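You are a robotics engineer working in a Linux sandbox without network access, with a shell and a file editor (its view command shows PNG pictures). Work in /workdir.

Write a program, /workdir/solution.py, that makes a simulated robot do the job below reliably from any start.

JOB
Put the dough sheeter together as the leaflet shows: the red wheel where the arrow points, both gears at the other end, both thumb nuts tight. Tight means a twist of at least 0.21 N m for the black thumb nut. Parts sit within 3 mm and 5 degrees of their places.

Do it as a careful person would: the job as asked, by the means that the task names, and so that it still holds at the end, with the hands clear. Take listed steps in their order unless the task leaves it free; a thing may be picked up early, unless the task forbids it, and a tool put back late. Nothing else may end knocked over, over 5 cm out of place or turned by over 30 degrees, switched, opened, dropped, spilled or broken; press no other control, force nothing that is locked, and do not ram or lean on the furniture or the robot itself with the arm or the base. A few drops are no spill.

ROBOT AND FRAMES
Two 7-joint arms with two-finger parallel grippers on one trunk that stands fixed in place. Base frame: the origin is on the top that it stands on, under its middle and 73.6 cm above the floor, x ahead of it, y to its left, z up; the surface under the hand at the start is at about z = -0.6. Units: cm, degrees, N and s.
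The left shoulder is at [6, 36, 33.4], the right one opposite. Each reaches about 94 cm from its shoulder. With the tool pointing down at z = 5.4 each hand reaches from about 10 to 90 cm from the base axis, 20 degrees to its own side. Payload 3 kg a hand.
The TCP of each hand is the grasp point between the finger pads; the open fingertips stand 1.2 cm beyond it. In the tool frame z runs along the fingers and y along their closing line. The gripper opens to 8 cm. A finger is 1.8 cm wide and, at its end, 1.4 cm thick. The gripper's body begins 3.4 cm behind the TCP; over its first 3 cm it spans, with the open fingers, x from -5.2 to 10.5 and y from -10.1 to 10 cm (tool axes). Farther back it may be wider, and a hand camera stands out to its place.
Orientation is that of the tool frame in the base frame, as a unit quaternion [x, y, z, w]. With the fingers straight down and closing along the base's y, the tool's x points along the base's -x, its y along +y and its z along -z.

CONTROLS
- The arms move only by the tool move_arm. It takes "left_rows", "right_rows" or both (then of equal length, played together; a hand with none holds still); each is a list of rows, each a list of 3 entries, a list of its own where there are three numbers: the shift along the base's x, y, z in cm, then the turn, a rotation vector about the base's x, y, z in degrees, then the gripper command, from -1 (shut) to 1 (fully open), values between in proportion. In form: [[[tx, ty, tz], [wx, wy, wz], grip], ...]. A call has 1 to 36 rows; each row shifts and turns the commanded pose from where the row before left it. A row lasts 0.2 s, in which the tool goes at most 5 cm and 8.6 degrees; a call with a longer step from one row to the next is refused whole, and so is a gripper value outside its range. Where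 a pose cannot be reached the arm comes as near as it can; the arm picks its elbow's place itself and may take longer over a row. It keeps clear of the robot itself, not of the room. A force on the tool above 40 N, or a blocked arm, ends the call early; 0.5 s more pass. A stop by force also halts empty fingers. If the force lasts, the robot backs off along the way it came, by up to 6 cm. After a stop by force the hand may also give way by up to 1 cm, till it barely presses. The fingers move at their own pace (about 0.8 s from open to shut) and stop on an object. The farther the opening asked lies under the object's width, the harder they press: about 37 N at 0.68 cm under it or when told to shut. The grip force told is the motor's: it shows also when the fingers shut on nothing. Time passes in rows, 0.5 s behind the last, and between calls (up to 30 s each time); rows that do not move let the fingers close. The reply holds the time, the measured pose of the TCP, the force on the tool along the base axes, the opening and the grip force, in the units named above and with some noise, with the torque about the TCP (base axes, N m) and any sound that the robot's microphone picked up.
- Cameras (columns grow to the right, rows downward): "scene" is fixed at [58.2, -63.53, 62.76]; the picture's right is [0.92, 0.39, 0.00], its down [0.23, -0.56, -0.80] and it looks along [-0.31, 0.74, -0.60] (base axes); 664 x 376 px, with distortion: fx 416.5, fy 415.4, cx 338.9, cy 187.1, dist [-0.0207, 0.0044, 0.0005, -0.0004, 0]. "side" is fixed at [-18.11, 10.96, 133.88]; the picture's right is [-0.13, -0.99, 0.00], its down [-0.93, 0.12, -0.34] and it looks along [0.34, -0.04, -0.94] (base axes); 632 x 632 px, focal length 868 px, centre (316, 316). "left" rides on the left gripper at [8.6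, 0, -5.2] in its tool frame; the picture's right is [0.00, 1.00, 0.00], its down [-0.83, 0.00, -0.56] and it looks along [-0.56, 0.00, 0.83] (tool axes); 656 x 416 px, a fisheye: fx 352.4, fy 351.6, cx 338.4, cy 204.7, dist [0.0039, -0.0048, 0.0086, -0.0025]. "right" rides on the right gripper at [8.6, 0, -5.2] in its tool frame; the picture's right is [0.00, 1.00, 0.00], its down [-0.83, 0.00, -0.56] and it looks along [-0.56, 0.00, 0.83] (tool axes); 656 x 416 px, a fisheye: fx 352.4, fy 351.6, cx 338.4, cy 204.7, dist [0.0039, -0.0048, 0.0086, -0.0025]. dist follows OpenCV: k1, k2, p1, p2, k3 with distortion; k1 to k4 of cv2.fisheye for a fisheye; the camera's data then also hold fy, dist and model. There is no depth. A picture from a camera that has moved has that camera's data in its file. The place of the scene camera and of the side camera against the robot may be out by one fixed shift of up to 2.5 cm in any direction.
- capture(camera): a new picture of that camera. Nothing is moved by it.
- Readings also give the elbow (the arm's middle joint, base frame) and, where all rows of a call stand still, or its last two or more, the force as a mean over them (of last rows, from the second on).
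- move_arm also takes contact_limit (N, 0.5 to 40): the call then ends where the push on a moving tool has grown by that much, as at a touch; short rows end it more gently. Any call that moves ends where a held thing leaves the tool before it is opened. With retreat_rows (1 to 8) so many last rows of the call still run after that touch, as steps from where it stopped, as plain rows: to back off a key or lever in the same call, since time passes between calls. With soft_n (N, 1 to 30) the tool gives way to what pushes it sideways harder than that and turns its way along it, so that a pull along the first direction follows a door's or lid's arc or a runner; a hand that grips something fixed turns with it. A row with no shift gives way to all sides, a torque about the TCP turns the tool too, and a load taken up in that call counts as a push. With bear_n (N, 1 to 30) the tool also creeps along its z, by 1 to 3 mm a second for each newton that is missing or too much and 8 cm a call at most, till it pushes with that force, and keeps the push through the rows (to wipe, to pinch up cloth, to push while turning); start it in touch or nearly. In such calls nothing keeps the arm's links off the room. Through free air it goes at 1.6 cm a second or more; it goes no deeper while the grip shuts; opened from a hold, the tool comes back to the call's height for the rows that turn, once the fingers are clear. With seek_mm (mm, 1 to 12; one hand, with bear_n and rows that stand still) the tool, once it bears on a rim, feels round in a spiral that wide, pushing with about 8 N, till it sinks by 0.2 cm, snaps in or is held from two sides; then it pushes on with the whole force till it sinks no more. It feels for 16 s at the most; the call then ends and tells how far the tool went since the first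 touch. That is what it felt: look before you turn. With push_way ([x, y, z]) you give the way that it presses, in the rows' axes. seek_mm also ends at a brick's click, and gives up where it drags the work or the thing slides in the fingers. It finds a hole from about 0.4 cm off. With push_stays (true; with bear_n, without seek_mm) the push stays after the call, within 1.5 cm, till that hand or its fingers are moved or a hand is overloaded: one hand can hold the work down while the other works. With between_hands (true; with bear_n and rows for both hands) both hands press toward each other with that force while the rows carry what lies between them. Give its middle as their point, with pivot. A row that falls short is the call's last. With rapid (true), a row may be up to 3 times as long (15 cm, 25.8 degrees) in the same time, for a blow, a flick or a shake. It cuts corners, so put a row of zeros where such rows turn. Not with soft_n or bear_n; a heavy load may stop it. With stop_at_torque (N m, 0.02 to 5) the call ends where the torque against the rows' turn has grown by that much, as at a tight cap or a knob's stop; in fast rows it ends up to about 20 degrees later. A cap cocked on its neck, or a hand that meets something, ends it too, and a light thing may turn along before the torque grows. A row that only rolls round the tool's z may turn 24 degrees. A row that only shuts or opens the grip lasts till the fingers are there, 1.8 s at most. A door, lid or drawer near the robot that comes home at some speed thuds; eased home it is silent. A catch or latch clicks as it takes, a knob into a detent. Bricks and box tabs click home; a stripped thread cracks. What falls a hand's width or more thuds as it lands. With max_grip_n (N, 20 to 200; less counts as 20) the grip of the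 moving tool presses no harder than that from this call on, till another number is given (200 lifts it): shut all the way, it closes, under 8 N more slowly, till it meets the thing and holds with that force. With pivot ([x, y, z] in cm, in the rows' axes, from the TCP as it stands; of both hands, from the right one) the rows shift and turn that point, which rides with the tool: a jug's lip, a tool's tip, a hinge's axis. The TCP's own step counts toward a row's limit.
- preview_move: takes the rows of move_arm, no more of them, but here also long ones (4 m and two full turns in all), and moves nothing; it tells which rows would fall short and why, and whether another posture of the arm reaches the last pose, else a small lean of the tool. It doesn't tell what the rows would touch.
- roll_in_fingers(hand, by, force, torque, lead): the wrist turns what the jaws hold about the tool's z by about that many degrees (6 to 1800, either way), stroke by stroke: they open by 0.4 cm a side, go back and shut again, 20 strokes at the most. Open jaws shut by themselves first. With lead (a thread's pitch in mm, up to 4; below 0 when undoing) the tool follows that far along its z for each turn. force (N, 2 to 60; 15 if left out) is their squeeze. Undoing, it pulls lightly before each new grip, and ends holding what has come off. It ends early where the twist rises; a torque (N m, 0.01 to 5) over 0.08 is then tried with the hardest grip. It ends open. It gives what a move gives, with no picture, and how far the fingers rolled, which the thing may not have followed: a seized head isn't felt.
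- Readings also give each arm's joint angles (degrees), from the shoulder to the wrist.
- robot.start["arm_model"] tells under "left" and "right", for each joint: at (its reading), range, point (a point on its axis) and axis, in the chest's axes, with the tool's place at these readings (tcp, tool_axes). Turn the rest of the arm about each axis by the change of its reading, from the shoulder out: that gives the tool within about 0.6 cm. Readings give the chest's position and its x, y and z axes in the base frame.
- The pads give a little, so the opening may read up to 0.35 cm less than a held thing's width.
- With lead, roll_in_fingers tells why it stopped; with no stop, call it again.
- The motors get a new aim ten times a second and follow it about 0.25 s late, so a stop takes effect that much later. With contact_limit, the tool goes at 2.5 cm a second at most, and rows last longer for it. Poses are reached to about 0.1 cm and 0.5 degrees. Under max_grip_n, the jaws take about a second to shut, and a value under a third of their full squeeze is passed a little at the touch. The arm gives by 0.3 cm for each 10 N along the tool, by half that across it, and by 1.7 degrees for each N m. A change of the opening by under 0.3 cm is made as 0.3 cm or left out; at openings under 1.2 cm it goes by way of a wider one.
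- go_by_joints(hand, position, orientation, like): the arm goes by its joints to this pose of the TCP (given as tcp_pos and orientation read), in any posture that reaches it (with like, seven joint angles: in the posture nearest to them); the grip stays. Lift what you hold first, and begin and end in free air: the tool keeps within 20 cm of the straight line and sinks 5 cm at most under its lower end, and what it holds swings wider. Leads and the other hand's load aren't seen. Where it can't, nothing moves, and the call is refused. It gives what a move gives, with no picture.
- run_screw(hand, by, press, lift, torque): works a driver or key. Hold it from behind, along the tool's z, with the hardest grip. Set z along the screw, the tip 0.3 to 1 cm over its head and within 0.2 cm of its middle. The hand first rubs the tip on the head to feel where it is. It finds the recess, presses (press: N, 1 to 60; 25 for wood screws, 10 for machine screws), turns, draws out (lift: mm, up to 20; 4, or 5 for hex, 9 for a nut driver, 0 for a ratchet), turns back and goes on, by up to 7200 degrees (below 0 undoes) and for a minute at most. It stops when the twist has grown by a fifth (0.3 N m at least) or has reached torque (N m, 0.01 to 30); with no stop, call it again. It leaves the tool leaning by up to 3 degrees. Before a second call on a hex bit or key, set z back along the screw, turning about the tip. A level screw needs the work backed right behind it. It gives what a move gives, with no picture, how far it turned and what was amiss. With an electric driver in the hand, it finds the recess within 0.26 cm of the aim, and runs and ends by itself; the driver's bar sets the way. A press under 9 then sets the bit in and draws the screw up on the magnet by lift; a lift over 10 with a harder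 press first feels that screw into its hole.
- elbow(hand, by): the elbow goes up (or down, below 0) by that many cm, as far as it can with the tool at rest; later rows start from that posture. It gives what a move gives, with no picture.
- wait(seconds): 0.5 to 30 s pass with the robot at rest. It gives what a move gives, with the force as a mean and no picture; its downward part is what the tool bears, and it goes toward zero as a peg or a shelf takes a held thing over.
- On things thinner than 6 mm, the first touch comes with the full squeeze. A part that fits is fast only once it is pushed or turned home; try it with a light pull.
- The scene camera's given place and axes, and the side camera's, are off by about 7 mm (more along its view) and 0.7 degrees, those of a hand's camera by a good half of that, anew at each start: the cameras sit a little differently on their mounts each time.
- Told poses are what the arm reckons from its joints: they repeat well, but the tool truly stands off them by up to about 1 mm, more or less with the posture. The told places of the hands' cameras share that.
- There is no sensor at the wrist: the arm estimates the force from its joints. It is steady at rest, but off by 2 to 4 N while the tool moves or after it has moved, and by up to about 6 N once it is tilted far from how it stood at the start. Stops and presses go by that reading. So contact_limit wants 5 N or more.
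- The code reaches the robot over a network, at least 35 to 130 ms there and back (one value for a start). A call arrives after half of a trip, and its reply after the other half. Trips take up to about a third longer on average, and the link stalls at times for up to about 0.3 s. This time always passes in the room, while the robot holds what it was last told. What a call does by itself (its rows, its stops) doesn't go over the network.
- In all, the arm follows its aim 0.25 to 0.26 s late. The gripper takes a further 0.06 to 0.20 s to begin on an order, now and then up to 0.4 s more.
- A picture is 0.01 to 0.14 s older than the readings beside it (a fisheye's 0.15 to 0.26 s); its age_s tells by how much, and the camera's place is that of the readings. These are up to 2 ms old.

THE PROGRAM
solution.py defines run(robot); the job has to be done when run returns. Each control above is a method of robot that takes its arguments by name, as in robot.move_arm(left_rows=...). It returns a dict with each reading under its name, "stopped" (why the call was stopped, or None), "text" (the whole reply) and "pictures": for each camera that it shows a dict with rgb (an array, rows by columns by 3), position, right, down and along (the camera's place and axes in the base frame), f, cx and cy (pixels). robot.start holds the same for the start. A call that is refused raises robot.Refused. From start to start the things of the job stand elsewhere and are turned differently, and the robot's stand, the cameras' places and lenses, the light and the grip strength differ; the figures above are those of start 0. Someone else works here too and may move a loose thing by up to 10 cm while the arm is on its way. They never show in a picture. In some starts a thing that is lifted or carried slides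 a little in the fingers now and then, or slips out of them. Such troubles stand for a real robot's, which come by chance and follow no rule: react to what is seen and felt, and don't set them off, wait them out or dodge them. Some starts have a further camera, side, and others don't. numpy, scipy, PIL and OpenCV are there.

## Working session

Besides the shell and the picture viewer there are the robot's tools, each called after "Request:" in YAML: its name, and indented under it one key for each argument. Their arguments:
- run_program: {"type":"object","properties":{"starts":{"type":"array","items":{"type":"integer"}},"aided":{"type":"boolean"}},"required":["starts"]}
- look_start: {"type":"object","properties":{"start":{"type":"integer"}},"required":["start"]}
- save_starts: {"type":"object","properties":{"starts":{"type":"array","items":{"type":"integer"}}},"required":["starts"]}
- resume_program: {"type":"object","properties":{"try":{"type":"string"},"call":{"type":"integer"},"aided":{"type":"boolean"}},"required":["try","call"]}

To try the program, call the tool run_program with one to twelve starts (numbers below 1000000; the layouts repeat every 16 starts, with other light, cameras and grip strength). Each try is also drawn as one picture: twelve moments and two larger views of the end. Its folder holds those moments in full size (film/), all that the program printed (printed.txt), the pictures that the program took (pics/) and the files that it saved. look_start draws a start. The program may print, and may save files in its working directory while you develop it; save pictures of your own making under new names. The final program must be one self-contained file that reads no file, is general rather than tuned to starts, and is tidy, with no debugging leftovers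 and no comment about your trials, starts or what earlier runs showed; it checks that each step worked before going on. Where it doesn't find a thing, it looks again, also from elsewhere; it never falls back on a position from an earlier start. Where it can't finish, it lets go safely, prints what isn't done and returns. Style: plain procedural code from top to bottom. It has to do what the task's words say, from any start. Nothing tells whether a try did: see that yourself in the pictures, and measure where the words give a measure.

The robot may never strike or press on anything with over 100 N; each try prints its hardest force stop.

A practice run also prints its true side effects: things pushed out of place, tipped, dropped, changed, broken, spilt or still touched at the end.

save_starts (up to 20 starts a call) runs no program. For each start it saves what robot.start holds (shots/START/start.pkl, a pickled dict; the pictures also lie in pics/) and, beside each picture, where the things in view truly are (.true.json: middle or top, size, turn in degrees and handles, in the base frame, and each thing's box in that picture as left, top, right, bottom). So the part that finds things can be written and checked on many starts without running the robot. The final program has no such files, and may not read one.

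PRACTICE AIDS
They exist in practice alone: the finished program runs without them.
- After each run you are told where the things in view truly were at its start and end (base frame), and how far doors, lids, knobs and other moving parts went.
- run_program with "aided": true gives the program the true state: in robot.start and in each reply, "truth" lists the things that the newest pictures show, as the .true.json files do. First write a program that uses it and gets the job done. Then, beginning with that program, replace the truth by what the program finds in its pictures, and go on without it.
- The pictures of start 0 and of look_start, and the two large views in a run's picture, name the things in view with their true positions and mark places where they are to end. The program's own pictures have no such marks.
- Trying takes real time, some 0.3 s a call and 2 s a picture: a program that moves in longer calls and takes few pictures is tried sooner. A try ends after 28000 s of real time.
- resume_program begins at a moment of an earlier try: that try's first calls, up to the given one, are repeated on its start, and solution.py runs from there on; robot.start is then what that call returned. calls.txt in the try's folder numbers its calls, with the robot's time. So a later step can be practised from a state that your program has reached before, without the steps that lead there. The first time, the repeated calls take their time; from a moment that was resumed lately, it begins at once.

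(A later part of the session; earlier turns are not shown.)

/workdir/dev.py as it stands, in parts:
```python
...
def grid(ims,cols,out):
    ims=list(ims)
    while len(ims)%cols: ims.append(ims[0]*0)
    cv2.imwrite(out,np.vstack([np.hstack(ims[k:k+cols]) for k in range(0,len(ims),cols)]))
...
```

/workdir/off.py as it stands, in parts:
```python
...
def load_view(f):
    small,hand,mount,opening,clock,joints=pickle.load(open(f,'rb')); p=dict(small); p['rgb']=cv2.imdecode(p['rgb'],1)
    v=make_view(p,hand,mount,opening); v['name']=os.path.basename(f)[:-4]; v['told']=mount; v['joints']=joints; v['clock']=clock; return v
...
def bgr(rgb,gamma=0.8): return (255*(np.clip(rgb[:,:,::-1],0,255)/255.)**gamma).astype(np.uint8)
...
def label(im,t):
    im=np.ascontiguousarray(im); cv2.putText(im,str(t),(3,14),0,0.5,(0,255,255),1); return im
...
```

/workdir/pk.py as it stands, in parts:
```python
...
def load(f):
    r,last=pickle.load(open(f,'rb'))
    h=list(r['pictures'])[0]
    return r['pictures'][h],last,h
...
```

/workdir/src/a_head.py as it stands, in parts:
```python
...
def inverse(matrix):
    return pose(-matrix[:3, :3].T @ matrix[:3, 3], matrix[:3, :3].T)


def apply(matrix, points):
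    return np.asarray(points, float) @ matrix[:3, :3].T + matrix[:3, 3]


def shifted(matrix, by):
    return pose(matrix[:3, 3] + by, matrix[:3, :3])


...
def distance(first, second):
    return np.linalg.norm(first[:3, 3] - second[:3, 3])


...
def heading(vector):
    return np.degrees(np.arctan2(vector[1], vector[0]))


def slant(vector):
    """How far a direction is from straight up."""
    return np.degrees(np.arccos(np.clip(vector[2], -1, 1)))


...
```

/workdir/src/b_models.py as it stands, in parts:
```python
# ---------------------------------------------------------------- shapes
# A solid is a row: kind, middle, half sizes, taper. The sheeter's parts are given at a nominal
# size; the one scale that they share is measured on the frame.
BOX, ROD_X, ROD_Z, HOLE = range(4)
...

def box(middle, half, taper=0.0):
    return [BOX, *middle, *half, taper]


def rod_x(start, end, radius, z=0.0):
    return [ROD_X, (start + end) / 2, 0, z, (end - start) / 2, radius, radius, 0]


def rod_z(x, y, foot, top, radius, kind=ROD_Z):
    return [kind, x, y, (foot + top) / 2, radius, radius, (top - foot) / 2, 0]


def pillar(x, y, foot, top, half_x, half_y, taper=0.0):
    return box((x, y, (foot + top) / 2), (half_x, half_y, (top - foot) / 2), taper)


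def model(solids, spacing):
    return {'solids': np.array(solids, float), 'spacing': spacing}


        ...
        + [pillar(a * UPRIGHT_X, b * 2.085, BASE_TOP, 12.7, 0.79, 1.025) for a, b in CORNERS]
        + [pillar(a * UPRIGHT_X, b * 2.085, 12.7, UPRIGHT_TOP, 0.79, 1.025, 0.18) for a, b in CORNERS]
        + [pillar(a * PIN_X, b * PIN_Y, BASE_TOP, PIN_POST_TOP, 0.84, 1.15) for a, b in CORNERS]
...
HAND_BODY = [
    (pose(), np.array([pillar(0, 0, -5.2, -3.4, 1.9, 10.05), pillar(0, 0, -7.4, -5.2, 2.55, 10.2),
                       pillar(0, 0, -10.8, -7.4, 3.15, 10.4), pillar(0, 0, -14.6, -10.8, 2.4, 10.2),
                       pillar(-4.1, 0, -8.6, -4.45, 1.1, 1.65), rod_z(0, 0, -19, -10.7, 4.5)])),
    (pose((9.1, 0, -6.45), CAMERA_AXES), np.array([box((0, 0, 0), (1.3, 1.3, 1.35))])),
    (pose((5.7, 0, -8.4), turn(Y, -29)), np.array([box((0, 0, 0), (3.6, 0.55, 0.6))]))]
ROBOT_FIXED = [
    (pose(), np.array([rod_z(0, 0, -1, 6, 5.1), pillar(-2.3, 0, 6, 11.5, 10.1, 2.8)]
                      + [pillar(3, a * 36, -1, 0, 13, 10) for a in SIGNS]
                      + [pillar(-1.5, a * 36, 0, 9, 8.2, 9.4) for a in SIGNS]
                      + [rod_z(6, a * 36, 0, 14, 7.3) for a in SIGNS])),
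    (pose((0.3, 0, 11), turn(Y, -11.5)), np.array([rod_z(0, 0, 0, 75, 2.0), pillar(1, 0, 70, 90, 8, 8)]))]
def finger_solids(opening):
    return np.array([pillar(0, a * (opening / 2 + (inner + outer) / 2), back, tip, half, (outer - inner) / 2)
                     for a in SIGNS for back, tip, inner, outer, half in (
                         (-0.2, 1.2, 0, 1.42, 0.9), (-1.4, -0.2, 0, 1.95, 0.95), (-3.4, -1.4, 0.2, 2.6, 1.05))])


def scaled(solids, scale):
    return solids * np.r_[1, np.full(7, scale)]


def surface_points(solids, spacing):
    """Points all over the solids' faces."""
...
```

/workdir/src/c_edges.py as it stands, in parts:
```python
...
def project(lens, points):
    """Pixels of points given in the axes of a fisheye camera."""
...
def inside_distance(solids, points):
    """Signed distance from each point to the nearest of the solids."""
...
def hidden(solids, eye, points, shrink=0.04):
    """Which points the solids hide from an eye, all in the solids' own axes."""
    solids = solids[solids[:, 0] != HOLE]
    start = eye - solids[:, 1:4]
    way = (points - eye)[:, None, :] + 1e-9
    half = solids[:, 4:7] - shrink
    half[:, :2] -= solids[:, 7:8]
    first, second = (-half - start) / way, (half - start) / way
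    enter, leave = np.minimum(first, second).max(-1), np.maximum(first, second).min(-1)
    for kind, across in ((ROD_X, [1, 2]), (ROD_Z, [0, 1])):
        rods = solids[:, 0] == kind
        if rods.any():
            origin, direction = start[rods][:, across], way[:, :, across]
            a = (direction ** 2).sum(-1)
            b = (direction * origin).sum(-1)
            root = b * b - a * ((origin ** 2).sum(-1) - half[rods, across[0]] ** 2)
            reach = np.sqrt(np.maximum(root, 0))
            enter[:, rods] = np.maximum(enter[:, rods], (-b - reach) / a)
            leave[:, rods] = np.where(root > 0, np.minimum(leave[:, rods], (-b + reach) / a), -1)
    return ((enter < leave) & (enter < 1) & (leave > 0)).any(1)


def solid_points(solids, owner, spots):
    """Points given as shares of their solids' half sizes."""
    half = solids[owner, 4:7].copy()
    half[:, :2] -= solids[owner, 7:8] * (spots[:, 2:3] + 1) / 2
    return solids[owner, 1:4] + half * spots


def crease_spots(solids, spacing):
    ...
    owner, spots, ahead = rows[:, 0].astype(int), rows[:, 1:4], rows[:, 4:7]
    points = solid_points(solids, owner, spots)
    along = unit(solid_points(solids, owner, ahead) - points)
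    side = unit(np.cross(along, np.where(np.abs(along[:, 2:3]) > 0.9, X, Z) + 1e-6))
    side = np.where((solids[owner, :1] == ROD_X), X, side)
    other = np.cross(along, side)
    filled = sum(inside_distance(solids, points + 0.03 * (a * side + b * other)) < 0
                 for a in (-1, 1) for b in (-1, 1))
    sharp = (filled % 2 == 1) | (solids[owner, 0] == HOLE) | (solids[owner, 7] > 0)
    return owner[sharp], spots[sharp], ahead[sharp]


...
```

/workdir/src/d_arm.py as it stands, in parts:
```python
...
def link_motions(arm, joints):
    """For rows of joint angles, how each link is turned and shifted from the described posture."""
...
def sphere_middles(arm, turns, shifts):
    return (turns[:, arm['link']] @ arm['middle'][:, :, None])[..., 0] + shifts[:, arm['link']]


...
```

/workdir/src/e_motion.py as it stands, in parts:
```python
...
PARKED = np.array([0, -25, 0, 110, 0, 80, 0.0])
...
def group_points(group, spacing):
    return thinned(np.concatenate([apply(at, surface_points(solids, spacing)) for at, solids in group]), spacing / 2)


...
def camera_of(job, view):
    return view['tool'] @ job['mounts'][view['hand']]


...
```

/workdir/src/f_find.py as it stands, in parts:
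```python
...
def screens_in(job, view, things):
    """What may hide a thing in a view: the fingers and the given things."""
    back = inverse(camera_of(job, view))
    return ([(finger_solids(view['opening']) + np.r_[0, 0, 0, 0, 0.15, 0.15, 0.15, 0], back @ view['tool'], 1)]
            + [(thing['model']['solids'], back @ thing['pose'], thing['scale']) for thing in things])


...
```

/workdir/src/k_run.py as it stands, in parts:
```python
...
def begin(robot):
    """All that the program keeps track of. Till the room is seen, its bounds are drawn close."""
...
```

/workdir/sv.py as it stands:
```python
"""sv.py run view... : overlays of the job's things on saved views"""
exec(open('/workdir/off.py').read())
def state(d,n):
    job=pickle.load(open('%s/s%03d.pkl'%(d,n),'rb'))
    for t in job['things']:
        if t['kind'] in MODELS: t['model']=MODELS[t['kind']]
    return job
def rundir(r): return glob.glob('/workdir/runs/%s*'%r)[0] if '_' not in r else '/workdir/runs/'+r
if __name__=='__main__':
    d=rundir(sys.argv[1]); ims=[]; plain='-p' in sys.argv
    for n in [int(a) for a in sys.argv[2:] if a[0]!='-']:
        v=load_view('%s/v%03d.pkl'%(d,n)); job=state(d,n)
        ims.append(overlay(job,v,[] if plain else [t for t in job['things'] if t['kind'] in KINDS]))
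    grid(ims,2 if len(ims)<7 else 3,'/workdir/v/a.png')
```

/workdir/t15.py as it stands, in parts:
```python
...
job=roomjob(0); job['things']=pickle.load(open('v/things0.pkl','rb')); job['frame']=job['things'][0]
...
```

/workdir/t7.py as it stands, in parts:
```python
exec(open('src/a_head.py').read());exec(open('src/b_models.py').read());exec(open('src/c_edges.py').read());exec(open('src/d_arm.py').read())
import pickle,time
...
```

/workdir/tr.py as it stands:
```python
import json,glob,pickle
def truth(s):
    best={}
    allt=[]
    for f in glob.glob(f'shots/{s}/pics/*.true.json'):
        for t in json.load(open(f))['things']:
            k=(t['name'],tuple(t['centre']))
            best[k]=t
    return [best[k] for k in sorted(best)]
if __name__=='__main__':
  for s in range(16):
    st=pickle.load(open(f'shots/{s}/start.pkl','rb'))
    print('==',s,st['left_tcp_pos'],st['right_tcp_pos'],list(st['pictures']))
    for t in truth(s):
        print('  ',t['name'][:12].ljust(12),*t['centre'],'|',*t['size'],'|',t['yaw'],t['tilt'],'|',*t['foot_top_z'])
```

```bash
cd /workdir && cat > t19.py <<'EOF'
exec(open('/workdir/off.py').read())
import re
class R: pass
r=R(); r.start=pickle.load(open('/workdir/shots/3/start.pkl','rb')); job=begin(r)
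o=pickle.load(open('runs/011_start3/guard.pkl','rb'))
data=[]
for target,far,away,q,rep in o:
    m=re.search(r'\(row (\d+): ([^;]*);',rep['text'])
    if not m: print('none',target,rep['text'][:80]); continue
    n=int(m.group(1)); why=m.group(2)
    if n<=1: print('first',target,why); continue
    at=shifted(far,-0.6*(n-1.5)*away); data.append((target,at,why,away))
pickle.dump(data,open('v/guard.pkl','wb'))
fine=np.concatenate([group_points(HAND_BODY,0.8),surface_points(finger_solids(4),0.8)])
arm=job['arms']['left']; mid=sphere_middles(arm,*link_motions(arm,PARKED[None]))[0]
for target,at,why,away in sorted(data,key=lambda d:(d[0],d[2],heading(d[3]))):
    P=apply(at,fine)
    gs=np.array([inside_distance(s[None],apply(inverse(a),P)) for a,S in ROBOT_FIXED for s in S]); 
    ga=(cdist(P,mid)-arm['radius']).min(1)
    k=np.unravel_index(gs.argmin(),gs.shape)
    if target[1] and np.random.rand()<0.5 or not target[1] and np.random.rand()<0.4:
        print(target,why[-9:],'b%4.0f'%heading(away),at[:3,3].round(1),'tilt%3.0f'%slant(-at[:3,2]),'fixed %.1f #%d'%(gs.min(),k[0]),fine[k[1]].round(0),'arm %.1f'%ga.min(),fine[ga.argmin()].round(0))
EOF
python3 t19.py | cut -c1-150
```

```text
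first (6, 36) the arm would meet the robot's body
first (6, 36) the arm would meet the robot's body
first (6, 36) the arm would meet the robot's body
first (6, 36) the arm would meet the robot's body
first (6, 36) the arm would meet the robot's body
first (6, 36) the arm would meet the robot's body
first (6, 36) the arm would meet the robot's body
first (6, 36) the arm would meet the robot's body
first (6, 36) the arm would meet the robot's body
first (6, 36) the arm would meet the robot's body
first (6, 36) the arm would meet the robot's body
first (6, 36) the arm would meet the robot's body
first (6, 36) joint 6 at its end (1 is at the shoulder)
first (6, 36) the arm would meet the robot's body
first (6, 36) the arm would meet the robot's body
first (6, 36) the arm would meet the robot's body
first (6, 36) the arm would meet the robot's body
first (6, 36) the arm would meet the robot's body
first (6, 36) the arm would meet the robot's body
first (6, 36) the arm would meet the robot's body
none (0, 0) every row is in reach
none (0, 0) every row is in reach
none (0, 0) every row is in reach
none (0, 0) every row is in reach
none (0, 0) every row is in reach
none (0, 0) every row is in reach
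none (0, 0) every row is in reach
none (0, 0) every row is in reach
none (0, 0) every row is in reach
none (0, 0) every row is in reach
none (0, 0) every row is in reach
none (0, 0) every row is in reach
first (0, 0) joint 1 at its end (1 is at the shoulder)
none (0, 0) every row is in reach
(0, 0) shoulder) b -17 [11.8 -3.6  8. ] tilt 30 fixed 0.4 #1 [ 0. -3.  1.] arm 24.2 [11. -1. -7.]
(0, 0) ot's body b -26 [13.2 -6.5  1. ] tilt  0 fixed -0.8 #1 [  3. -10.  -9.] arm 26.8 [11. -1. -7.]
(0, 0) ot's body b -24 [ 5.2 -2.3 15. ] tilt 30 fixed -0.7 #8 [ -2. -10.  -3.] arm 19.9 [  3. -10.  -9.]
(0, 0) ot's body b -22 [ 8.6 -3.4  8. ] tilt 15 fixed -0.6 #8 [11.  1. -7.] arm 20.3 [  2.  10. -15.]
(0, 0) ot's body b -17 [11.2 -3.3  1. ] tilt 15 fixed -2.6 #1 [ 9. -1. -6.] arm 23.8 [  3.  10. -11.]
(0, 0) ot's body b -15 [ 9.5 -2.6  1. ] tilt  0 fixed -1.8 #1 [-4.  2. -9.] arm 24.4 [ -4.  -1. -19.]
(0, 0) ot's body b -13 [ 7.9 -1.8  1. ] tilt 15 fixed -1.6 #1 [ 6.  0. -8.] arm 24.2 [11.  1. -7.]
(0, 0) ot's body b -12 [ 7.3 -1.5  1. ] tilt 45 fixed -0.4 #1 [ 8. -1. -6.] arm 23.8 [11.  1. -7.]
(0, 0) ot's body b -11 [14.4 -2.8  1. ] tilt 15 fixed -1.3 #1 [10.  1. -7.] arm 24.1 [  2.  10. -15.]
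(0, 0) ot's body b  -8 [ 7.4 -1.1  8. ] tilt 30 fixed -2.2 #1 [ 1. -2.  0.] arm 20.4 [11. -1. -7.]
(0, 0) ot's body b  -8 [ 9.2 -1.3  1. ] tilt 30 fixed -0.8 #1 [-3.  5. -5.] arm 27.5 [ -4.   0. -19.]
(0, 0) ot's body b  -7 [ 8.6 -1.   1. ] tilt 45 fixed -0.7 #1 [-2. -6. -3.] arm 22.4 [  3. -10.  -7.]
(0, 0) ot's body b  -7 [ 6.3 -0.7  8. ] tilt 30 fixed -1.4 #1 [ 1.  2. -0.] arm 20.1 [  3.  10. -11.]
(0, 0) ot's body b  -2 [ 6.3 -0.2  1. ] tilt 30 fixed -1.6 #1 [ 3. -2. -6.] arm 22.3 [ 3. 10. -9.]
(0, 0) ot's body b  -1 [11.1 -0.1 15. ] tilt  0 fixed 2.1 #8 [  3. -10.  -7.] arm 16.4 [11.  1. -7.]
(0, 0) ot's body b   2 [9.9 0.3 1. ] tilt 45 fixed -1.5 #1 [-2. -8. -3.] arm 20.6 [  2. -10. -15.]
(0, 0) ot's body b   7 [8.6 1.1 1. ] tilt 30 fixed -2.0 #1 [ 9. -1. -5.] arm 15.7 [  2.  10. -15.]
(0, 0) ot's body b   9 [8.  1.2 1. ] tilt  0 fixed -2.4 #1 [ 3.  1. -8.] arm 19.1 [ -3.  10. -11.]
(0, 0) ot's body b   9 [9.2 1.5 1. ] tilt  0 fixed -2.4 #1 [-3.  4. -8.] arm 19.0 [ -3. -10. -11.]
(0, 0) ot's body b  15 [10.2  2.6  1. ] tilt 45 fixed 1.1 #1 [ 2.  4. -3.] arm 15.2 [ -2.  10. -15.]
(0, 0) ot's body b  15 [4.9 1.3 1. ] tilt 45 fixed -1.1 #1 [ 7. -1. -6.] arm 15.5 [  2.  10. -15.]
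(0, 0) ot's body b  20 [8.8 3.1 1. ] tilt 15 fixed -0.8 #1 [ 3. -6. -7.] arm 16.1 [  3.  10. -11.]
(0, 0) ot's body b  20 [11.   3.9  1. ] tilt 15 fixed -2.5 #1 [ -3. -10.  -5.] arm 16.5 [11. -1. -7.]
(0, 0) ot's body b  22 [ 7.5  3.  15. ] tilt 15 fixed -1.4 #8 [-2. 10. -3.] arm 13.2 [ -4.  -1. -19.]
(0, 0) ot's body b  22 [9.7 4.  1. ] tilt 30 fixed -2.5 #1 [ 8. -1. -5.] arm 18.6 [-0. 10. -3.]
(0, 0) ot's body b  22 [5.3 2.2 8. ] tilt  0 fixed -1.2 #1 [ 1. -2. -1.] arm 17.2 [ -4.   2. -19.]
(0, 0) ot's body b  23 [13.5  5.8  1. ] tilt  0 fixed -2.4 #1 [ 2. 10. -8.] arm 17.9 [ -4.   0. -19.]
(0, 0) ot's body b  24 [12.9  5.6  1. ] tilt  0 fixed -2.3 #1 [10. -1. -8.] arm 14.3 [ -3.  10. -11.]
(0, 0) ot's body b  25 [ 9.   4.2 15. ] tilt  0 fixed -0.5 #8 [11.  1. -7.] arm 9.6 [ -2.  10. -15.]
(0, 0) ot's body b  25 [8.4 4.  1. ] tilt  0 fixed -2.0 #1 [ 5.  1. -8.] arm 18.5 [ -4.   2. -19.]
(0, 0) ot's body b  28 [12.5  6.5  1. ] tilt  0 fixed -2.6 #1 [10. -1. -8.] arm 13.4 [ -3.  10. -11.]
(0, 0) ot's body b  30 [4.9 2.8 8. ] tilt 15 fixed -2.0 #1 [-1.  2. -0.] arm 12.9 [  2. -10. -15.]
(6, 36) other arm b -98 [ 3.3 16.7 15. ] tilt  0 fixed 4.7 #8 [ 3. 10. -7.] arm -1.1 [ -2. -10. -15.]
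(6, 36) other arm b -66 [13.1 19.8 15. ] tilt  0 fixed 4.4 #7 [ -2. -10.  -3.] arm -1.3 [ -2. -10. -15.]
(6, 36) other arm b -66 [13.3 19.9 15. ] tilt  0 fixed 4.4 #7 [ -2. -10.  -3.] arm -1.4 [ -2. -10. -15.]
(6, 36) other arm b -59 [12.7 24.9 15. ] tilt 15 fixed 4.2 #7 [1. 3. 1.] arm -1.4 [11.  1. -7.]
(6, 36) other arm b -54 [15.6 22.6 15. ] tilt  0 fixed 4.7 #7 [-2. 10. -3.] arm -2.2 [ -2.  10. -15.]
(6, 36) ot's body b -94 [ 4.5 16.6  1. ] tilt 15 fixed 0.9 #5 [11. -1. -6.] arm 4.8 [11. -1. -7.]
(6, 36) ot's body b -89 [ 6.2 17.7  1. ] tilt  0 fixed -0.6 #5 [  3. -10.  -7.] arm 3.7 [  3. -10. -11.]
(6, 36) ot's body b -87 [ 7.  17.7  1. ] tilt  0 fixed -0.9 #5 [  3. -10.  -7.] arm 2.6 [  3. -10. -11.]
(6, 36) ot's body b -87 [ 6.8 21.9  1. ] tilt 45 fixed 1.1 #5 [ 2. -9. -3.] arm 4.2 [  2. -10.  -3.]
(6, 36) ot's body b -83 [ 8.3 16.6  8. ] tilt 15 fixed 2.3 #7 [  3. -10.  -5.] arm 3.4 [  3. -10.  -5.]
(6, 36) ot's body b -81 [ 9.1 15.5  1. ] tilt  0 fixed 0.4 #5 [11. -0. -7.] arm 5.5 [11.  1. -7.]
(6, 36) ot's body b -81 [ 8.6 20.3  1. ] tilt  0 fixed 1.4 #5 [-5. -2. -8.] arm 4.1 [ -3.  -9. -11.]
(6, 36) ot's body b -77 [ 8.8 24.   1. ] tilt 30 fixed -0.2 #5 [-2. 10. -3.] arm 5.7 [-5.  2. -6.]
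(6, 36) ot's body b -76 [ 9.9 20.   1. ] tilt 30 fixed 1.5 #5 [ 9. -1. -5.] arm 3.9 [11.  1. -7.]
(6, 36) ot's body b -76 [10.4 18.2  1. ] tilt 15 fixed 2.5 #7 [ -3. -10.  -5.] arm 4.3 [ -3. -10.  -9.]
(6, 36) ot's body b -75 [10.2 20.7  1. ] tilt 30 fixed 0.1 #5 [-2. 10. -3.] arm 4.0 [-3. 10. -5.]
(6, 36) ot's body b -74 [10.8 19.6  1. ] tilt 15 fixed 0.0 #5 [  3. -10.  -5.] arm 3.5 [  3. -10.  -9.]
(6, 36) ot's body b -73 [ 9.9 23.1  1. ] tilt 45 fixed 1.2 #3 [ 1. -3.  1.] arm 3.9 [11. -1. -6.]
(6, 36) ot's body b -71 [12.1 18.1  1. ] tilt 15 fixed 2.3 #5 [10. -1. -6.] arm 4.6 [11. -1. -7.]
(6, 36) ot's body b -71 [11.1 20.9  1. ] tilt 30 fixed 0.1 #5 [-1. 10. -3.] arm 4.1 [-3. 10. -5.]
(6, 36) ot's body b -69 [13.3 16.6  1. ] tilt 45 fixed 0.8 #5 [11.  1. -7.] arm 6.1 [11.  1. -7.]
(6, 36) ot's body b -69 [11.4 21.7  1. ] tilt  0 fixed -0.4 #5 [-3. 10. -7.] arm 3.8 [ -3.   8. -11.]
(6, 36) ot's body b -69 [11.6 21.7  1. ] tilt 30 fixed 1.5 #3 [ 1. -3.  1.] arm 4.0 [ -3. -10.  -7.]
(6, 36) ot's body b -69 [11.4 22.3  1. ] tilt 45 fixed 1.9 #3 [ 1. -2.  1.] arm 4.5 [ -2. -10.  -3.]
(6, 36) ot's body b -66 [13.1 19.8  1. ] tilt 15 fixed 0.5 #5 [-1. 10. -3.] arm 3.6 [-3. 10. -9.]
(6, 36) ot's body b -66 [12.2 22.   1. ] tilt 45 fixed 1.5 #3 [-1.  3.  1.] arm 5.0 [ 2. 10. -3.]
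(6, 36) ot's body b -64 [11.9 23.8  1. ] tilt 45 fixed 1.1 #3 [-1. -2.  1.] arm 5.0 [-3. 10. -5.]
(6, 36) ot's body b -61 [14.5 20.5  8. ] tilt 15 fixed 2.4 #7 [ -2. -10.  -3.] arm 3.5 [ -3. -10.  -5.]
(6, 36) ot's body b -61 [15.8 18.4  1. ] tilt  0 fixed 1.8 #5 [ 1. 10. -7.] arm 3.4 [ -3.  10. -11.]
(6, 36) ot's body b -60 [12.4 24.8  1. ] tilt 30 fixed 0.3 #3 [ 1. -2.  1.] arm 4.9 [ -3. -10.  -7.]
(6, 36) ot's body b -60 [14.3 21.7  1. ] tilt 30 fixed 2.0 #3 [1. 3. 1.] arm 4.3 [11. -1. -7.]
(6, 36) ot's body b -60 [15.2 20.2  1. ] tilt  0 fixed 0.0 #5 [-2. 10. -7.] arm 2.9 [ -3.  10. -11.]
(6, 36) ot's body b -59 [13.2 23.9  8. ] tilt 30 fixed 3.4 #5 [-1.  3.  1.] arm 4.8 [-2. 10. -3.]
(6, 36) ot's body b -57 [14.  23.7  8. ] tilt 45 fixed 4.0 #7 [ 1. -3.  1.] arm 4.1 [  2. -10.  -3.]
(6, 36) ot's body b -57 [13.7 24.2  8. ] tilt 15 fixed 2.6 #7 [-5. -1. -4.] arm 3.7 [ -4.   0. -19.]
(6, 36) ot's body b -57 [17.  19.2  1. ] tilt  0 fixed 2.0 #7 [ -3. -10. -11.] arm 3.4 [ -2. -10. -13.]
(6, 36) ot's body b -56 [16.8 19.7  8. ] tilt 15 fixed 3.2 #7 [10.  1. -6.] arm 3.7 [11.  1. -7.]
(6, 36) ot's body b -56 [14.2 23.8  8. ] tilt 45 fixed 4.2 #7 [1. 3. 1.] arm 5.1 [ 2. 10. -3.]
(6, 36) ot's body b -55 [14.1 24.4  1. ] tilt 15 fixed -0.4 #3 [-0. -3.  1.] arm 5.2 [-5.  0. -9.]
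(6, 36) ot's body b -55 [15.5 22.5  1. ] tilt  0 fixed -0.0 #3 [-1. -3.  1.] arm 4.1 [ -3. -10. -11.]
(6, 36) ot's body b -53 [17.1 21.4  1. ] tilt  0 fixed 1.1 #5 [  2. -10.  -7.] arm 2.9 [  3. -10. -11.]
(6, 36) ot's body b -52 [14.3 25.4  1. ] tilt 30 fixed -0.1 #5 [-2. 10. -3.] arm 3.8 [-3. 10. -7.]
(6, 36) ot's body b -51 [17.  22.2  1. ] tilt  0 fixed 0.4 #5 [  3. -10.  -7.] arm 3.6 [  3. -10. -11.]
(6, 36) ot's body b -51 [14.9 25.1  1. ] tilt 30 fixed 0.4 #3 [ 1. -2.  1.] arm 4.1 [ -3. -10.  -7.]
(6, 36) ot's body b -49 [19.1 20.8  8. ] tilt  0 fixed 2.3 #7 [-3. 10. -6.] arm 3.2 [-3. 10. -7.]
(6, 36) ot's body b -49 [15.2 25.3  1. ] tilt 45 fixed 0.3 #3 [1. 2. 1.] arm 3.7 [  2. -10.  -3.]
(6, 36) ot's body b -46 [16.6 25.   1. ] tilt 45 fixed 1.3 #3 [ 1. -2.  1.] arm 5.0 [ -2. -10.  -3.]
(6, 36) ot's body b -46 [15.4 26.3  1. ] tilt 45 fixed 0.2 #3 [1. 2. 0.] arm 3.8 [  3. -10.  -7.]
(6, 36) ot's body b -46 [18.3 23.3  1. ] tilt  0 fixed 1.3 #3 [-1. -3.  1.] arm 3.3 [ -3. -10. -11.]
(6, 36) ot's body b -43 [16.3 26.3  1. ] tilt 15 fixed 0.0 #3 [-0. -2.  1.] arm 5.4 [-5. -2. -9.]
(6, 36) ot's body b -40 [19.6 24.6  1. ] tilt 15 fixed 1.6 #3 [1. 3. 1.] arm 3.9 [ 3. 10. -9.]
(6, 36) ot's body b -40 [17.3 26.6 15. ] tilt 15 fixed 4.0 #7 [ 1. -3.  1.] arm -0.7 [  1. -10. -15.]
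(6, 36) ot's body b -39 [21.2 23.7  8. ] tilt 15 fixed 2.8 #7 [  2. -10.  -3.] arm 4.0 [  2. -10.  -3.]
(6, 36) ot's body b -39 [19.3 25.3  1. ] tilt 30 fixed 1.5 #3 [1. 2. 1.] arm 4.8 [ 3. 10. -5.]
(6, 36) ot's body b -38 [18.5 26.2  8. ] tilt 30 fixed 2.5 #7 [ 0. 10. -3.] arm 2.8 [ 1. 10. -3.]
(6, 36) ot's body b -36 [16.9 28.  15. ] tilt 30 fixed 3.6 #7 [-1.  3.  1.] arm 3.2 [ -3.  10. -11.]
(6, 36) ot's body b -35 [15.5 29.2 15. ] tilt 45 fixed 2.8 #7 [ 1. -3.  1.] arm 0.4 [ 9.  1. -5.]
(6, 36) ot's body b -34 [15.7 29.5  1. ] tilt 45 fixed -0.4 #3 [-1. -3.  1.] arm 6.1 [-5.  2. -4.]
(6, 36) ot's body b -34 [21.2 25.9  1. ] tilt  0 fixed 1.8 #3 [ 1. -3.  1.] arm 5.8 [10. -1. -7.]
(6, 36) ot's body b -33 [18.3 27.9 15. ] tilt  0 fixed 4.2 #7 [-1. -4. -0.] arm 0.7 [ -3. -10. -11.]
(6, 36) ot's body b -31 [23.2 25.6  1. ] tilt  0 fixed 2.5 #7 [11.  1. -7.] arm 5.6 [11.  1. -7.]
(6, 36) ot's body b -29 [23.5 26.1  1. ] tilt  0 fixed 2.4 #7 [ -2. -10. -11.] arm 3.7 [ -1. -10. -13.]
(6, 36) ot's body b -28 [20.1 28.7  1. ] tilt 30 fixed 1.9 #7 [ -2. -10.  -3.] arm 4.2 [ -3. -10.  -5.]
(6, 36) ot's body b -28 [18.5 29.5 15. ] tilt  0 fixed 3.8 #7 [ 1. -4. -0.] arm -2.0 [  2. -10. -15.]
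(6, 36) ot's body b -27 [19.7 29.1 15. ] tilt  0 fixed 4.4 #7 [  2. -10.  -3.] arm -1.5 [  2. -10. -15.]
(6, 36) ot's body b -27 [18.6 29.6  8. ] tilt 15 fixed 3.0 #7 [-5.  2. -4.] arm 4.1 [-5.  2. -4.]
(6, 36) ot's body b -27 [19.7 29.1  1. ] tilt 30 fixed 1.4 #3 [-1. -3.  1.] arm 4.7 [ -3. -10.  -7.]
(6, 36) ot's body b -27 [21.8 28.1  1. ] tilt  0 fixed 1.1 #7 [  3.  10. -11.] arm 2.6 [  3.  10. -11.]
(6, 36) ot's body b -26 [17.5 30.2 15. ] tilt 15 fixed 3.2 #7 [1. 3. 1.] arm 1.1 [ 9.  1. -5.]
(6, 36) ot's body b -24 [20.5 29.5  1. ] tilt  0 fixed 1.0 #3 [-1.  3.  1.] arm 3.2 [ -3.  10. -11.]
(6, 36) ot's body b -23 [22.3 29.1  8. ] tilt 15 fixed 1.9 #7 [-2. 10. -3.] arm 3.0 [-3. 10. -5.]
(6, 36) ot's body b -23 [19.5 30.3  8. ] tilt 45 fixed 4.1 #7 [-0. -3.  1.] arm 4.2 [ -0. -10.  -3.]
(6, 36) ot's body b -23 [21.8 29.3  1. ] tilt  0 fixed 2.6 #7 [  3.  10. -11.] arm 4.0 [  3.  10. -11.]
```

```bash
cd /workdir && cat > t20.py <<'EOF'
exec(open('/workdir/off.py').read())
data=[d for d in pickle.load(open('v/guard.pkl','rb')) if d[0][1] and 'body' in d[2]]
fine=np.concatenate([group_points(HAND_BODY,0.8),surface_points(finger_solids(4),0.8)])
from scipy.optimize import least_squares
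def gaps(v):
    out=[]
    for _,at,why,away in data:
        P=apply(at,fine); q=P-np.c_[np.tile([v[0],v[1]],(len(P),1)),np.clip(P[:,2],v[2],v[3])]
        d=np.linalg.norm(q,axis=1)-v[4]; out.append((d.min(),*fine[d.argmin()],at[2,3]))
    return np.array(out)
r=least_squares(lambda v:gaps(v)[:,0],[6,36,2,12,10],loss='soft_l1'); print(r.x); g=gaps(r.x)
print(np.percentile(g[:,0],[0,5,25,50,75,95,100]))
for name,m in (('finger',g[:,3]>-3.3),('cam',g[:,1]>6),('side',(np.abs(g[:,2])>8)),('other',(g[:,3]<=-3.3)&(g[:,1]<=6)&(np.abs(g[:,2])<=8))):
    for z in (1,8,15):
        k=m&(g[:,4]==z)
        if k.any(): print(name,z,k.sum(),np.percentile(g[k,0],[0,50,100]))
EOF
python3 t20.py
```

```text
[ 7.12 35.01 -1.02 14.05  8.49]
[-1.16 -0.85 -0.46  0.07  0.36  0.83  8.96]
finger 1 10 [-0.55  0.12  8.96]
finger 8 3 [0.68 0.97 1.32]
finger 15 6 [-0.59  0.3   0.83]
cam 1 24 [-0.21  0.24  0.73]
cam 8 1 [0.07 0.07 0.07]
cam 15 1 [0.16 0.16 0.16]
side 1 52 [-1.16 -0.38  1.12]
side 8 17 [-1.12 -0.26  1.46]
side 15 4 [-0.87 -0.12  0.18]
other 1 8 [-0.14  0.21  0.68]
other 8 5 [-0.07  0.47  0.65]
```

```bash
cd /workdir && cat > t21.py <<'EOF'
exec(open('/workdir/sv.py').read().split("if __name__")[0])
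d=rundir('009'); ims=[]
for n,after in ((32,33),(33,34),(34,35),(36,37),(44,45),(45,46),(77,78),(80,81),(70,71)):
    v=load_view('%s/v%03d.pkl'%(d,n)); job=state(d,n)
    cam=camera_of(job,v)
    t=min([t for t in job['things'] if t['kind']=='block' and not t['placed']],key=lambda t:distance(t['pose'],v['tool']))
    sc=distance(t['pose'],cam)/2.8
    c=project(v['lens'],apply(inverse(cam),t['pose'][:3,3]))
    im=cv2.resize(bgr(v['rgb'],0.55),None,fx=sc,fy=sc,interpolation=cv2.INTER_CUBIC)
    ims.append(label(cv2.getRectSubPix(im,(460,460),tuple(map(float,c*sc))),n))
grid(ims,3,'v/a.png')
EOF
python3 t21.py; cat dev.py | sed -n 1,80p; cat t15.py
```

```text
import pickle,glob,os,sys,time
import numpy as np, cv2
np.set_printoptions(precision=3,suppress=True,linewidth=170)
BOX,ROD_X,ROD_Z,HOLE=0,1,2,3
exec(open('src/a_head.py').read()); exec(open('src/c_edges.py').read())
def box(c,h,t=0): return [BOX,*c,*h,t]
def rodx(x0,x1,r,y=0,z=0): return [ROD_X,(x0+x1)/2,y,z,abs(x1-x0)/2,r,r,0]
def rodz(x,y,z0,z1,r,kind=ROD_Z): return [kind,x,y,(z0+z1)/2,r,r,(z1-z0)/2,0]
AX=np.array([[0,1,0],[-0.8268,0,-0.5625],[-0.5625,0,0.8268]]).T; AX=Rotation.from_matrix(AX).as_matrix()
TOLD={'left':pose([8.505,0.02,-5.113],AX),'right':pose([8.588,-0.105,-5.08],AX)}
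def V(f):
    r,last=pickle.load(open(f,'rb')); h=list(r['pictures'])[0]
    v=make_view(r['pictures'][h],h,TOLD[h],last[h+'_gripper_width']); v['name']=os.path.basename(f)[:-4]; return v
def overlay(view,items,sc=3,crop=None,gamma=0.7):
    im=(255*(view['rgb'][:,:,::-1]/255.)**gamma).astype(np.uint8)
    im=cv2.resize(im,None,fx=sc,fy=sc,interpolation=cv2.INTER_CUBIC); allp=[]
    for solids,seen,s in items:
        e=visible_edges(view,{'solids':solids,'spacing':0.15},seen,s,[])
        for p in e['pixels']: cv2.circle(im,tuple(np.round((p+0.5)*sc-0.5).astype(int)),1,(255,0,255),-1)
        allp.append(e['pixels'])
    if crop:
        p=np.concatenate(allp); c=((p.min(0)+p.max(0))/2*sc) if len(p) else np.array(im.shape[1::-1])/2
        im=cv2.getRectSubPix(im,crop,tuple(map(float,np.round(c))))
    cv2.putText(im,view.get('name',''),(3,14),0,0.5,(0,255,255),1)
    return im
def grid(ims,cols,out):
    ims=list(ims)
    while len(ims)%cols: ims.append(ims[0]*0)
    cv2.imwrite(out,np.vstack([np.hstack(ims[k:k+cols]) for k in range(0,len(ims),cols)]))
def fit_dims(views,build,x0,spread,seen_of,reaches=(10,7,5,3,3,2,2),spacing=0.3,screens=lambda v,x:[]):
    """build(x)->solids, seen_of(view,x)->pose in camera"""
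    from scipy.optimize import least_squares
    x0=np.array(x0,float); x=x0.copy(); spread=np.array(spread,float)
    for reach in reaches:
        m={'solids':build(x),'spacing':spacing}
        E=[(v,visible_edges(v,m,seen_of(v,x),1,screens(v,x))) for v in views]; E=[(v,e) for v,e in E if len(e['points'])]
        off,st=(np.concatenate(p) for p in zip(*[edge_candidates(v,e,reach) for v,e in E]))
        def res(x):
            s=build(x)
            return np.concatenate([((project(v['lens'],apply(seen_of(v,x),solid_points(s,e['owner'],e['spots'])))-e['pixels'])*e['normal']).sum(1) for v,e in E])
        J=np.array([res(x+d)/1e-4 for d in np.eye(len(x))*1e-4]).T
        ch=np.zeros(len(x))
        for w in np.geomspace(reach*0.6,max(0.6,reach*0.2),8):
            miss=off-(J@ch)[:,None]; pull=st*np.exp(-0.5*(miss/w)**2); pull=pull/(pull.sum(1,keepdims=True)+0.15)*st/max(w,1)**2
            N=J.T@(J*pull.sum(1)[:,None])+np.diag(spread**-2.)
            ch+=np.linalg.solve(N,J.T@(pull*miss).sum(1)+(x0-x-ch)/spread**2)
        x=x+ch
        miss=off-(J@ch)[:,None]; share=np.mean((np.sqrt(st)*np.exp(-0.5*(miss/0.8)**2)).max(1))
    print('share',round(share,3),'n',len(off))
    return x,np.sqrt(np.diag(np.linalg.inv(N)))
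exec(open('/workdir/off.py').read())
src=open('dev.py').read(); exec(src[src.index('def fit_dims'):])
job=roomjob(0); job['things']=pickle.load(open('v/things0.pkl','rb')); job['frame']=job['things'][0]
V=[]
for n in 'plain0 plain1 plain2 plain3 plain4 wheel0 wheel1 wheel2 wheel3 wheel4 plate0 plate1 plate2'.split():
    r,last=pickle.load(open('runs/003_start0/%s.pkl'%n,'rb')); h=list(r['pictures'])[0]
    v=make_view(r['pictures'][h],h,job['told mounts'][h],8); v['name']=n; V.append(v)
V=V[:5]+job['views'][:5]
pr=[t for t in job['things'] if t['kind']=='plain roller'][0]; s=job['frame']['scale']; print(s,pr['pose'])
yaw=heading(pr['pose'][:3,0])
at=pose((*pr['pose'][:2,3],table_height(job)),turn(Z,yaw))@pose((0,-4.6,0))
def build(x):
    hx,hy,hz,fx,fy,a,b,top,slot,floor=x[4:]
    S=[pillar(0,0,0,hz,hx,hy)]
    for i,j in CORNERS:
        S.append(pillar(i*fx,j*fy,hz,floor,a,b))
        for k in SIGNS: S.append(pillar(i*fx,j*fy+k*(b+slot)/2,floor,top,a,(b-slot)/2))
    return np.array(S)
seen=lambda v,x: inverse(camera_of(job,v))@at@nudge(np.r_[x[:3],0,0,x[3]])
x,sd=fit_dims(V,build,[0,0,0,0,9.6,8.1,1,7.27,4.6,.7,1.9,5.15,1.1,4.0],[1,1,.1,2]+[.5]*10,seen,screens=lambda v,x:screens_in(job,v,[pr]))
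print(x,sd,x[4:]/s)
t=make_thing('rest',at@nudge(np.r_[x[:3],0,0,x[3]]),1,model(build(x),.3)); print(apply(inverse(t['pose']),pr['pose'][:3,3]))
grid([overlay(job,v,[t],2,(900,700)) for v in V[:4]],2,'v/b.png')
```

View /workdir/v/a.png

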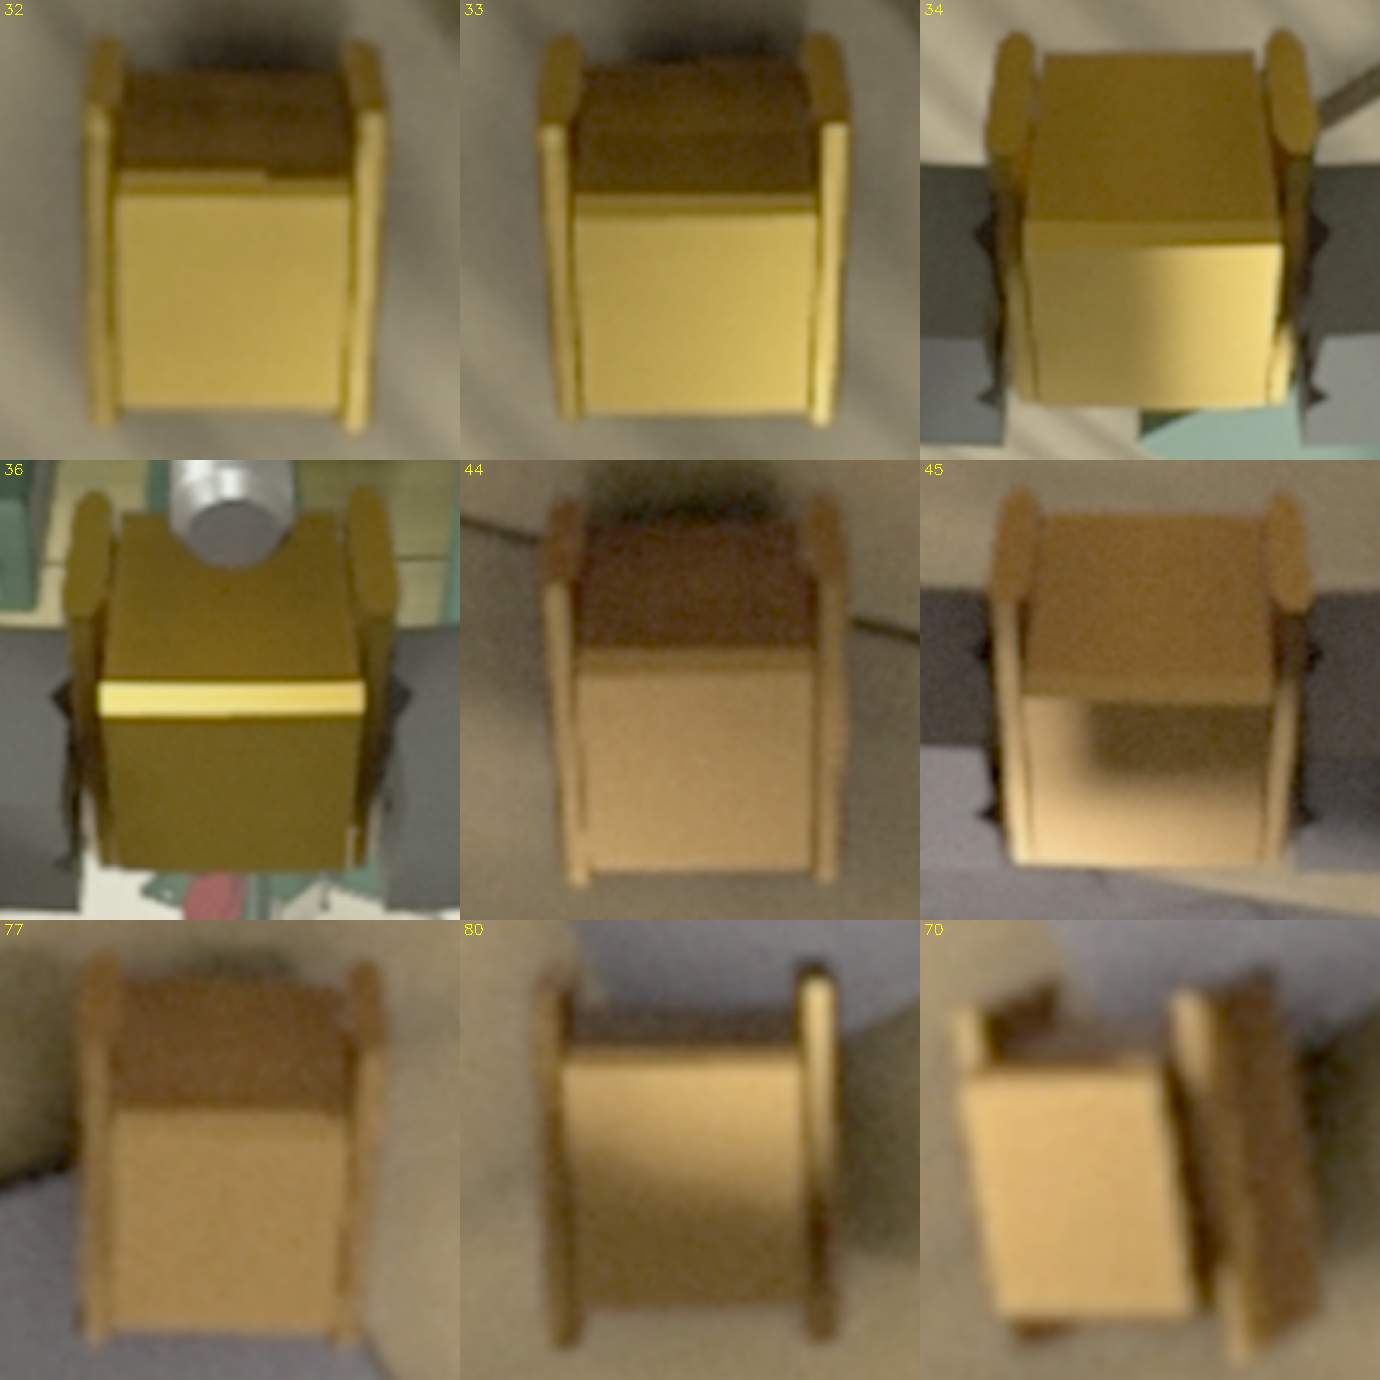

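```bash
cd /workdir && grep -n "scaled(" src/*.py; python3 - <<'EOF'
s=open('src/b_models.py').read()
s=s.replace("# A solid is a row: kind, middle, half sizes, taper. The","# A solid is a row: kind, middle, half sizes, and how much x and y taper upwards. The")
s=s.replace('''def box(middle, half, taper=0.0):
    return [BOX, *middle, *half, taper]''','''def box(middle, half, taper=(0, 0)):
    return [BOX, *middle, *half, *taper]''')
s=s.replace("radius, radius, 0]","radius, radius, 0, 0]").replace("(top - foot) / 2, 0]","(top - foot) / 2, 0, 0]")
s=s.replace("half_x, half_y, taper=0.0):","half_x, half_y, taper=(0, 0)):").replace("1.025, 0.18)","1.025, (0.18, 0.18))")
s=s.replace('''def model(solids''','''def bevelled(x, half, height, taper):
    """A box whose top and foot are drawn in over a height."""
    flat = half[2] - height
    return [pillar(x, 0, -flat, flat, *half[:2]), pillar(x, 0, flat, half[2], *half[:2], taper),
            pillar(x, 0, -half[2], -flat, *np.subtract(half[:2], taper), np.negative(taper))]


def model(solids''')
s=s.replace('''def scaled(solids, scale):
    return solids * np.r_[1, np.full(7, scale)]


''','')
open('src/b_models.py','w').write(s)
s=open('src/c_edges.py').read()
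s=s.replace("half[:, :2] -= solids[:, 7:8]\n","half[:, :2] -= np.maximum(solids[:, 7:9], 0)\n")
s=s.replace("half[:, :2] -= solids[owner, 7:8] *","half[:, :2] -= solids[owner, 7:9] *")
s=s.replace('''    sharp = (filled % 2 == 1) | (solids[owner, 0] == HOLE) | (solids[owner, 7] > 0)
''','''    bevel = ((solids[owner, 7:9] != 0) & (np.abs(spots[:, :2]) == 1)).any(1)
    sharp = np.where(solids[owner, 7:9].any(1), bevel, filled == 1) | (filled == 3) & ~solids[:, 7:9].any() | (solids[owner, 0] == HOLE)
''')
open('src/c_edges.py','w').write(s)
s=open('src/f_find.py').read()
s=s.replace("0.15, 0.15, 0.15, 0]","0.15, 0.15, 0.15, 0, 0]")
open('src/f_find.py','w').write(s)
EOF
sed -n '/^def crease_spots/,/^def outline/p' src/c_edges.py | tail -14
```

```text
src/b_models.py:91:def scaled(solids, scale):
    owner, spots, ahead = rows[:, 0].astype(int), rows[:, 1:4], rows[:, 4:7]
    points = solid_points(solids, owner, spots)
    along = unit(solid_points(solids, owner, ahead) - points)
    side = unit(np.cross(along, np.where(np.abs(along[:, 2:3]) > 0.9, X, Z) + 1e-6))
    side = np.where((solids[owner, :1] == ROD_X), X, side)
    other = np.cross(along, side)
    filled = sum(inside_distance(solids, points + 0.03 * (a * side + b * other)) < 0
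                 for a in (-1, 1) for b in (-1, 1))
    bevel = ((solids[owner, 7:9] != 0) & (np.abs(spots[:, :2]) == 1)).any(1)
    sharp = np.where(solids[owner, 7:9].any(1), bevel, filled == 1) | (filled == 3) & ~solids[:, 7:9].any() | (solids[owner, 0] == HOLE)
    return owner[sharp], spots[sharp], ahead[sharp]


def outline_spots(model, eye):
```

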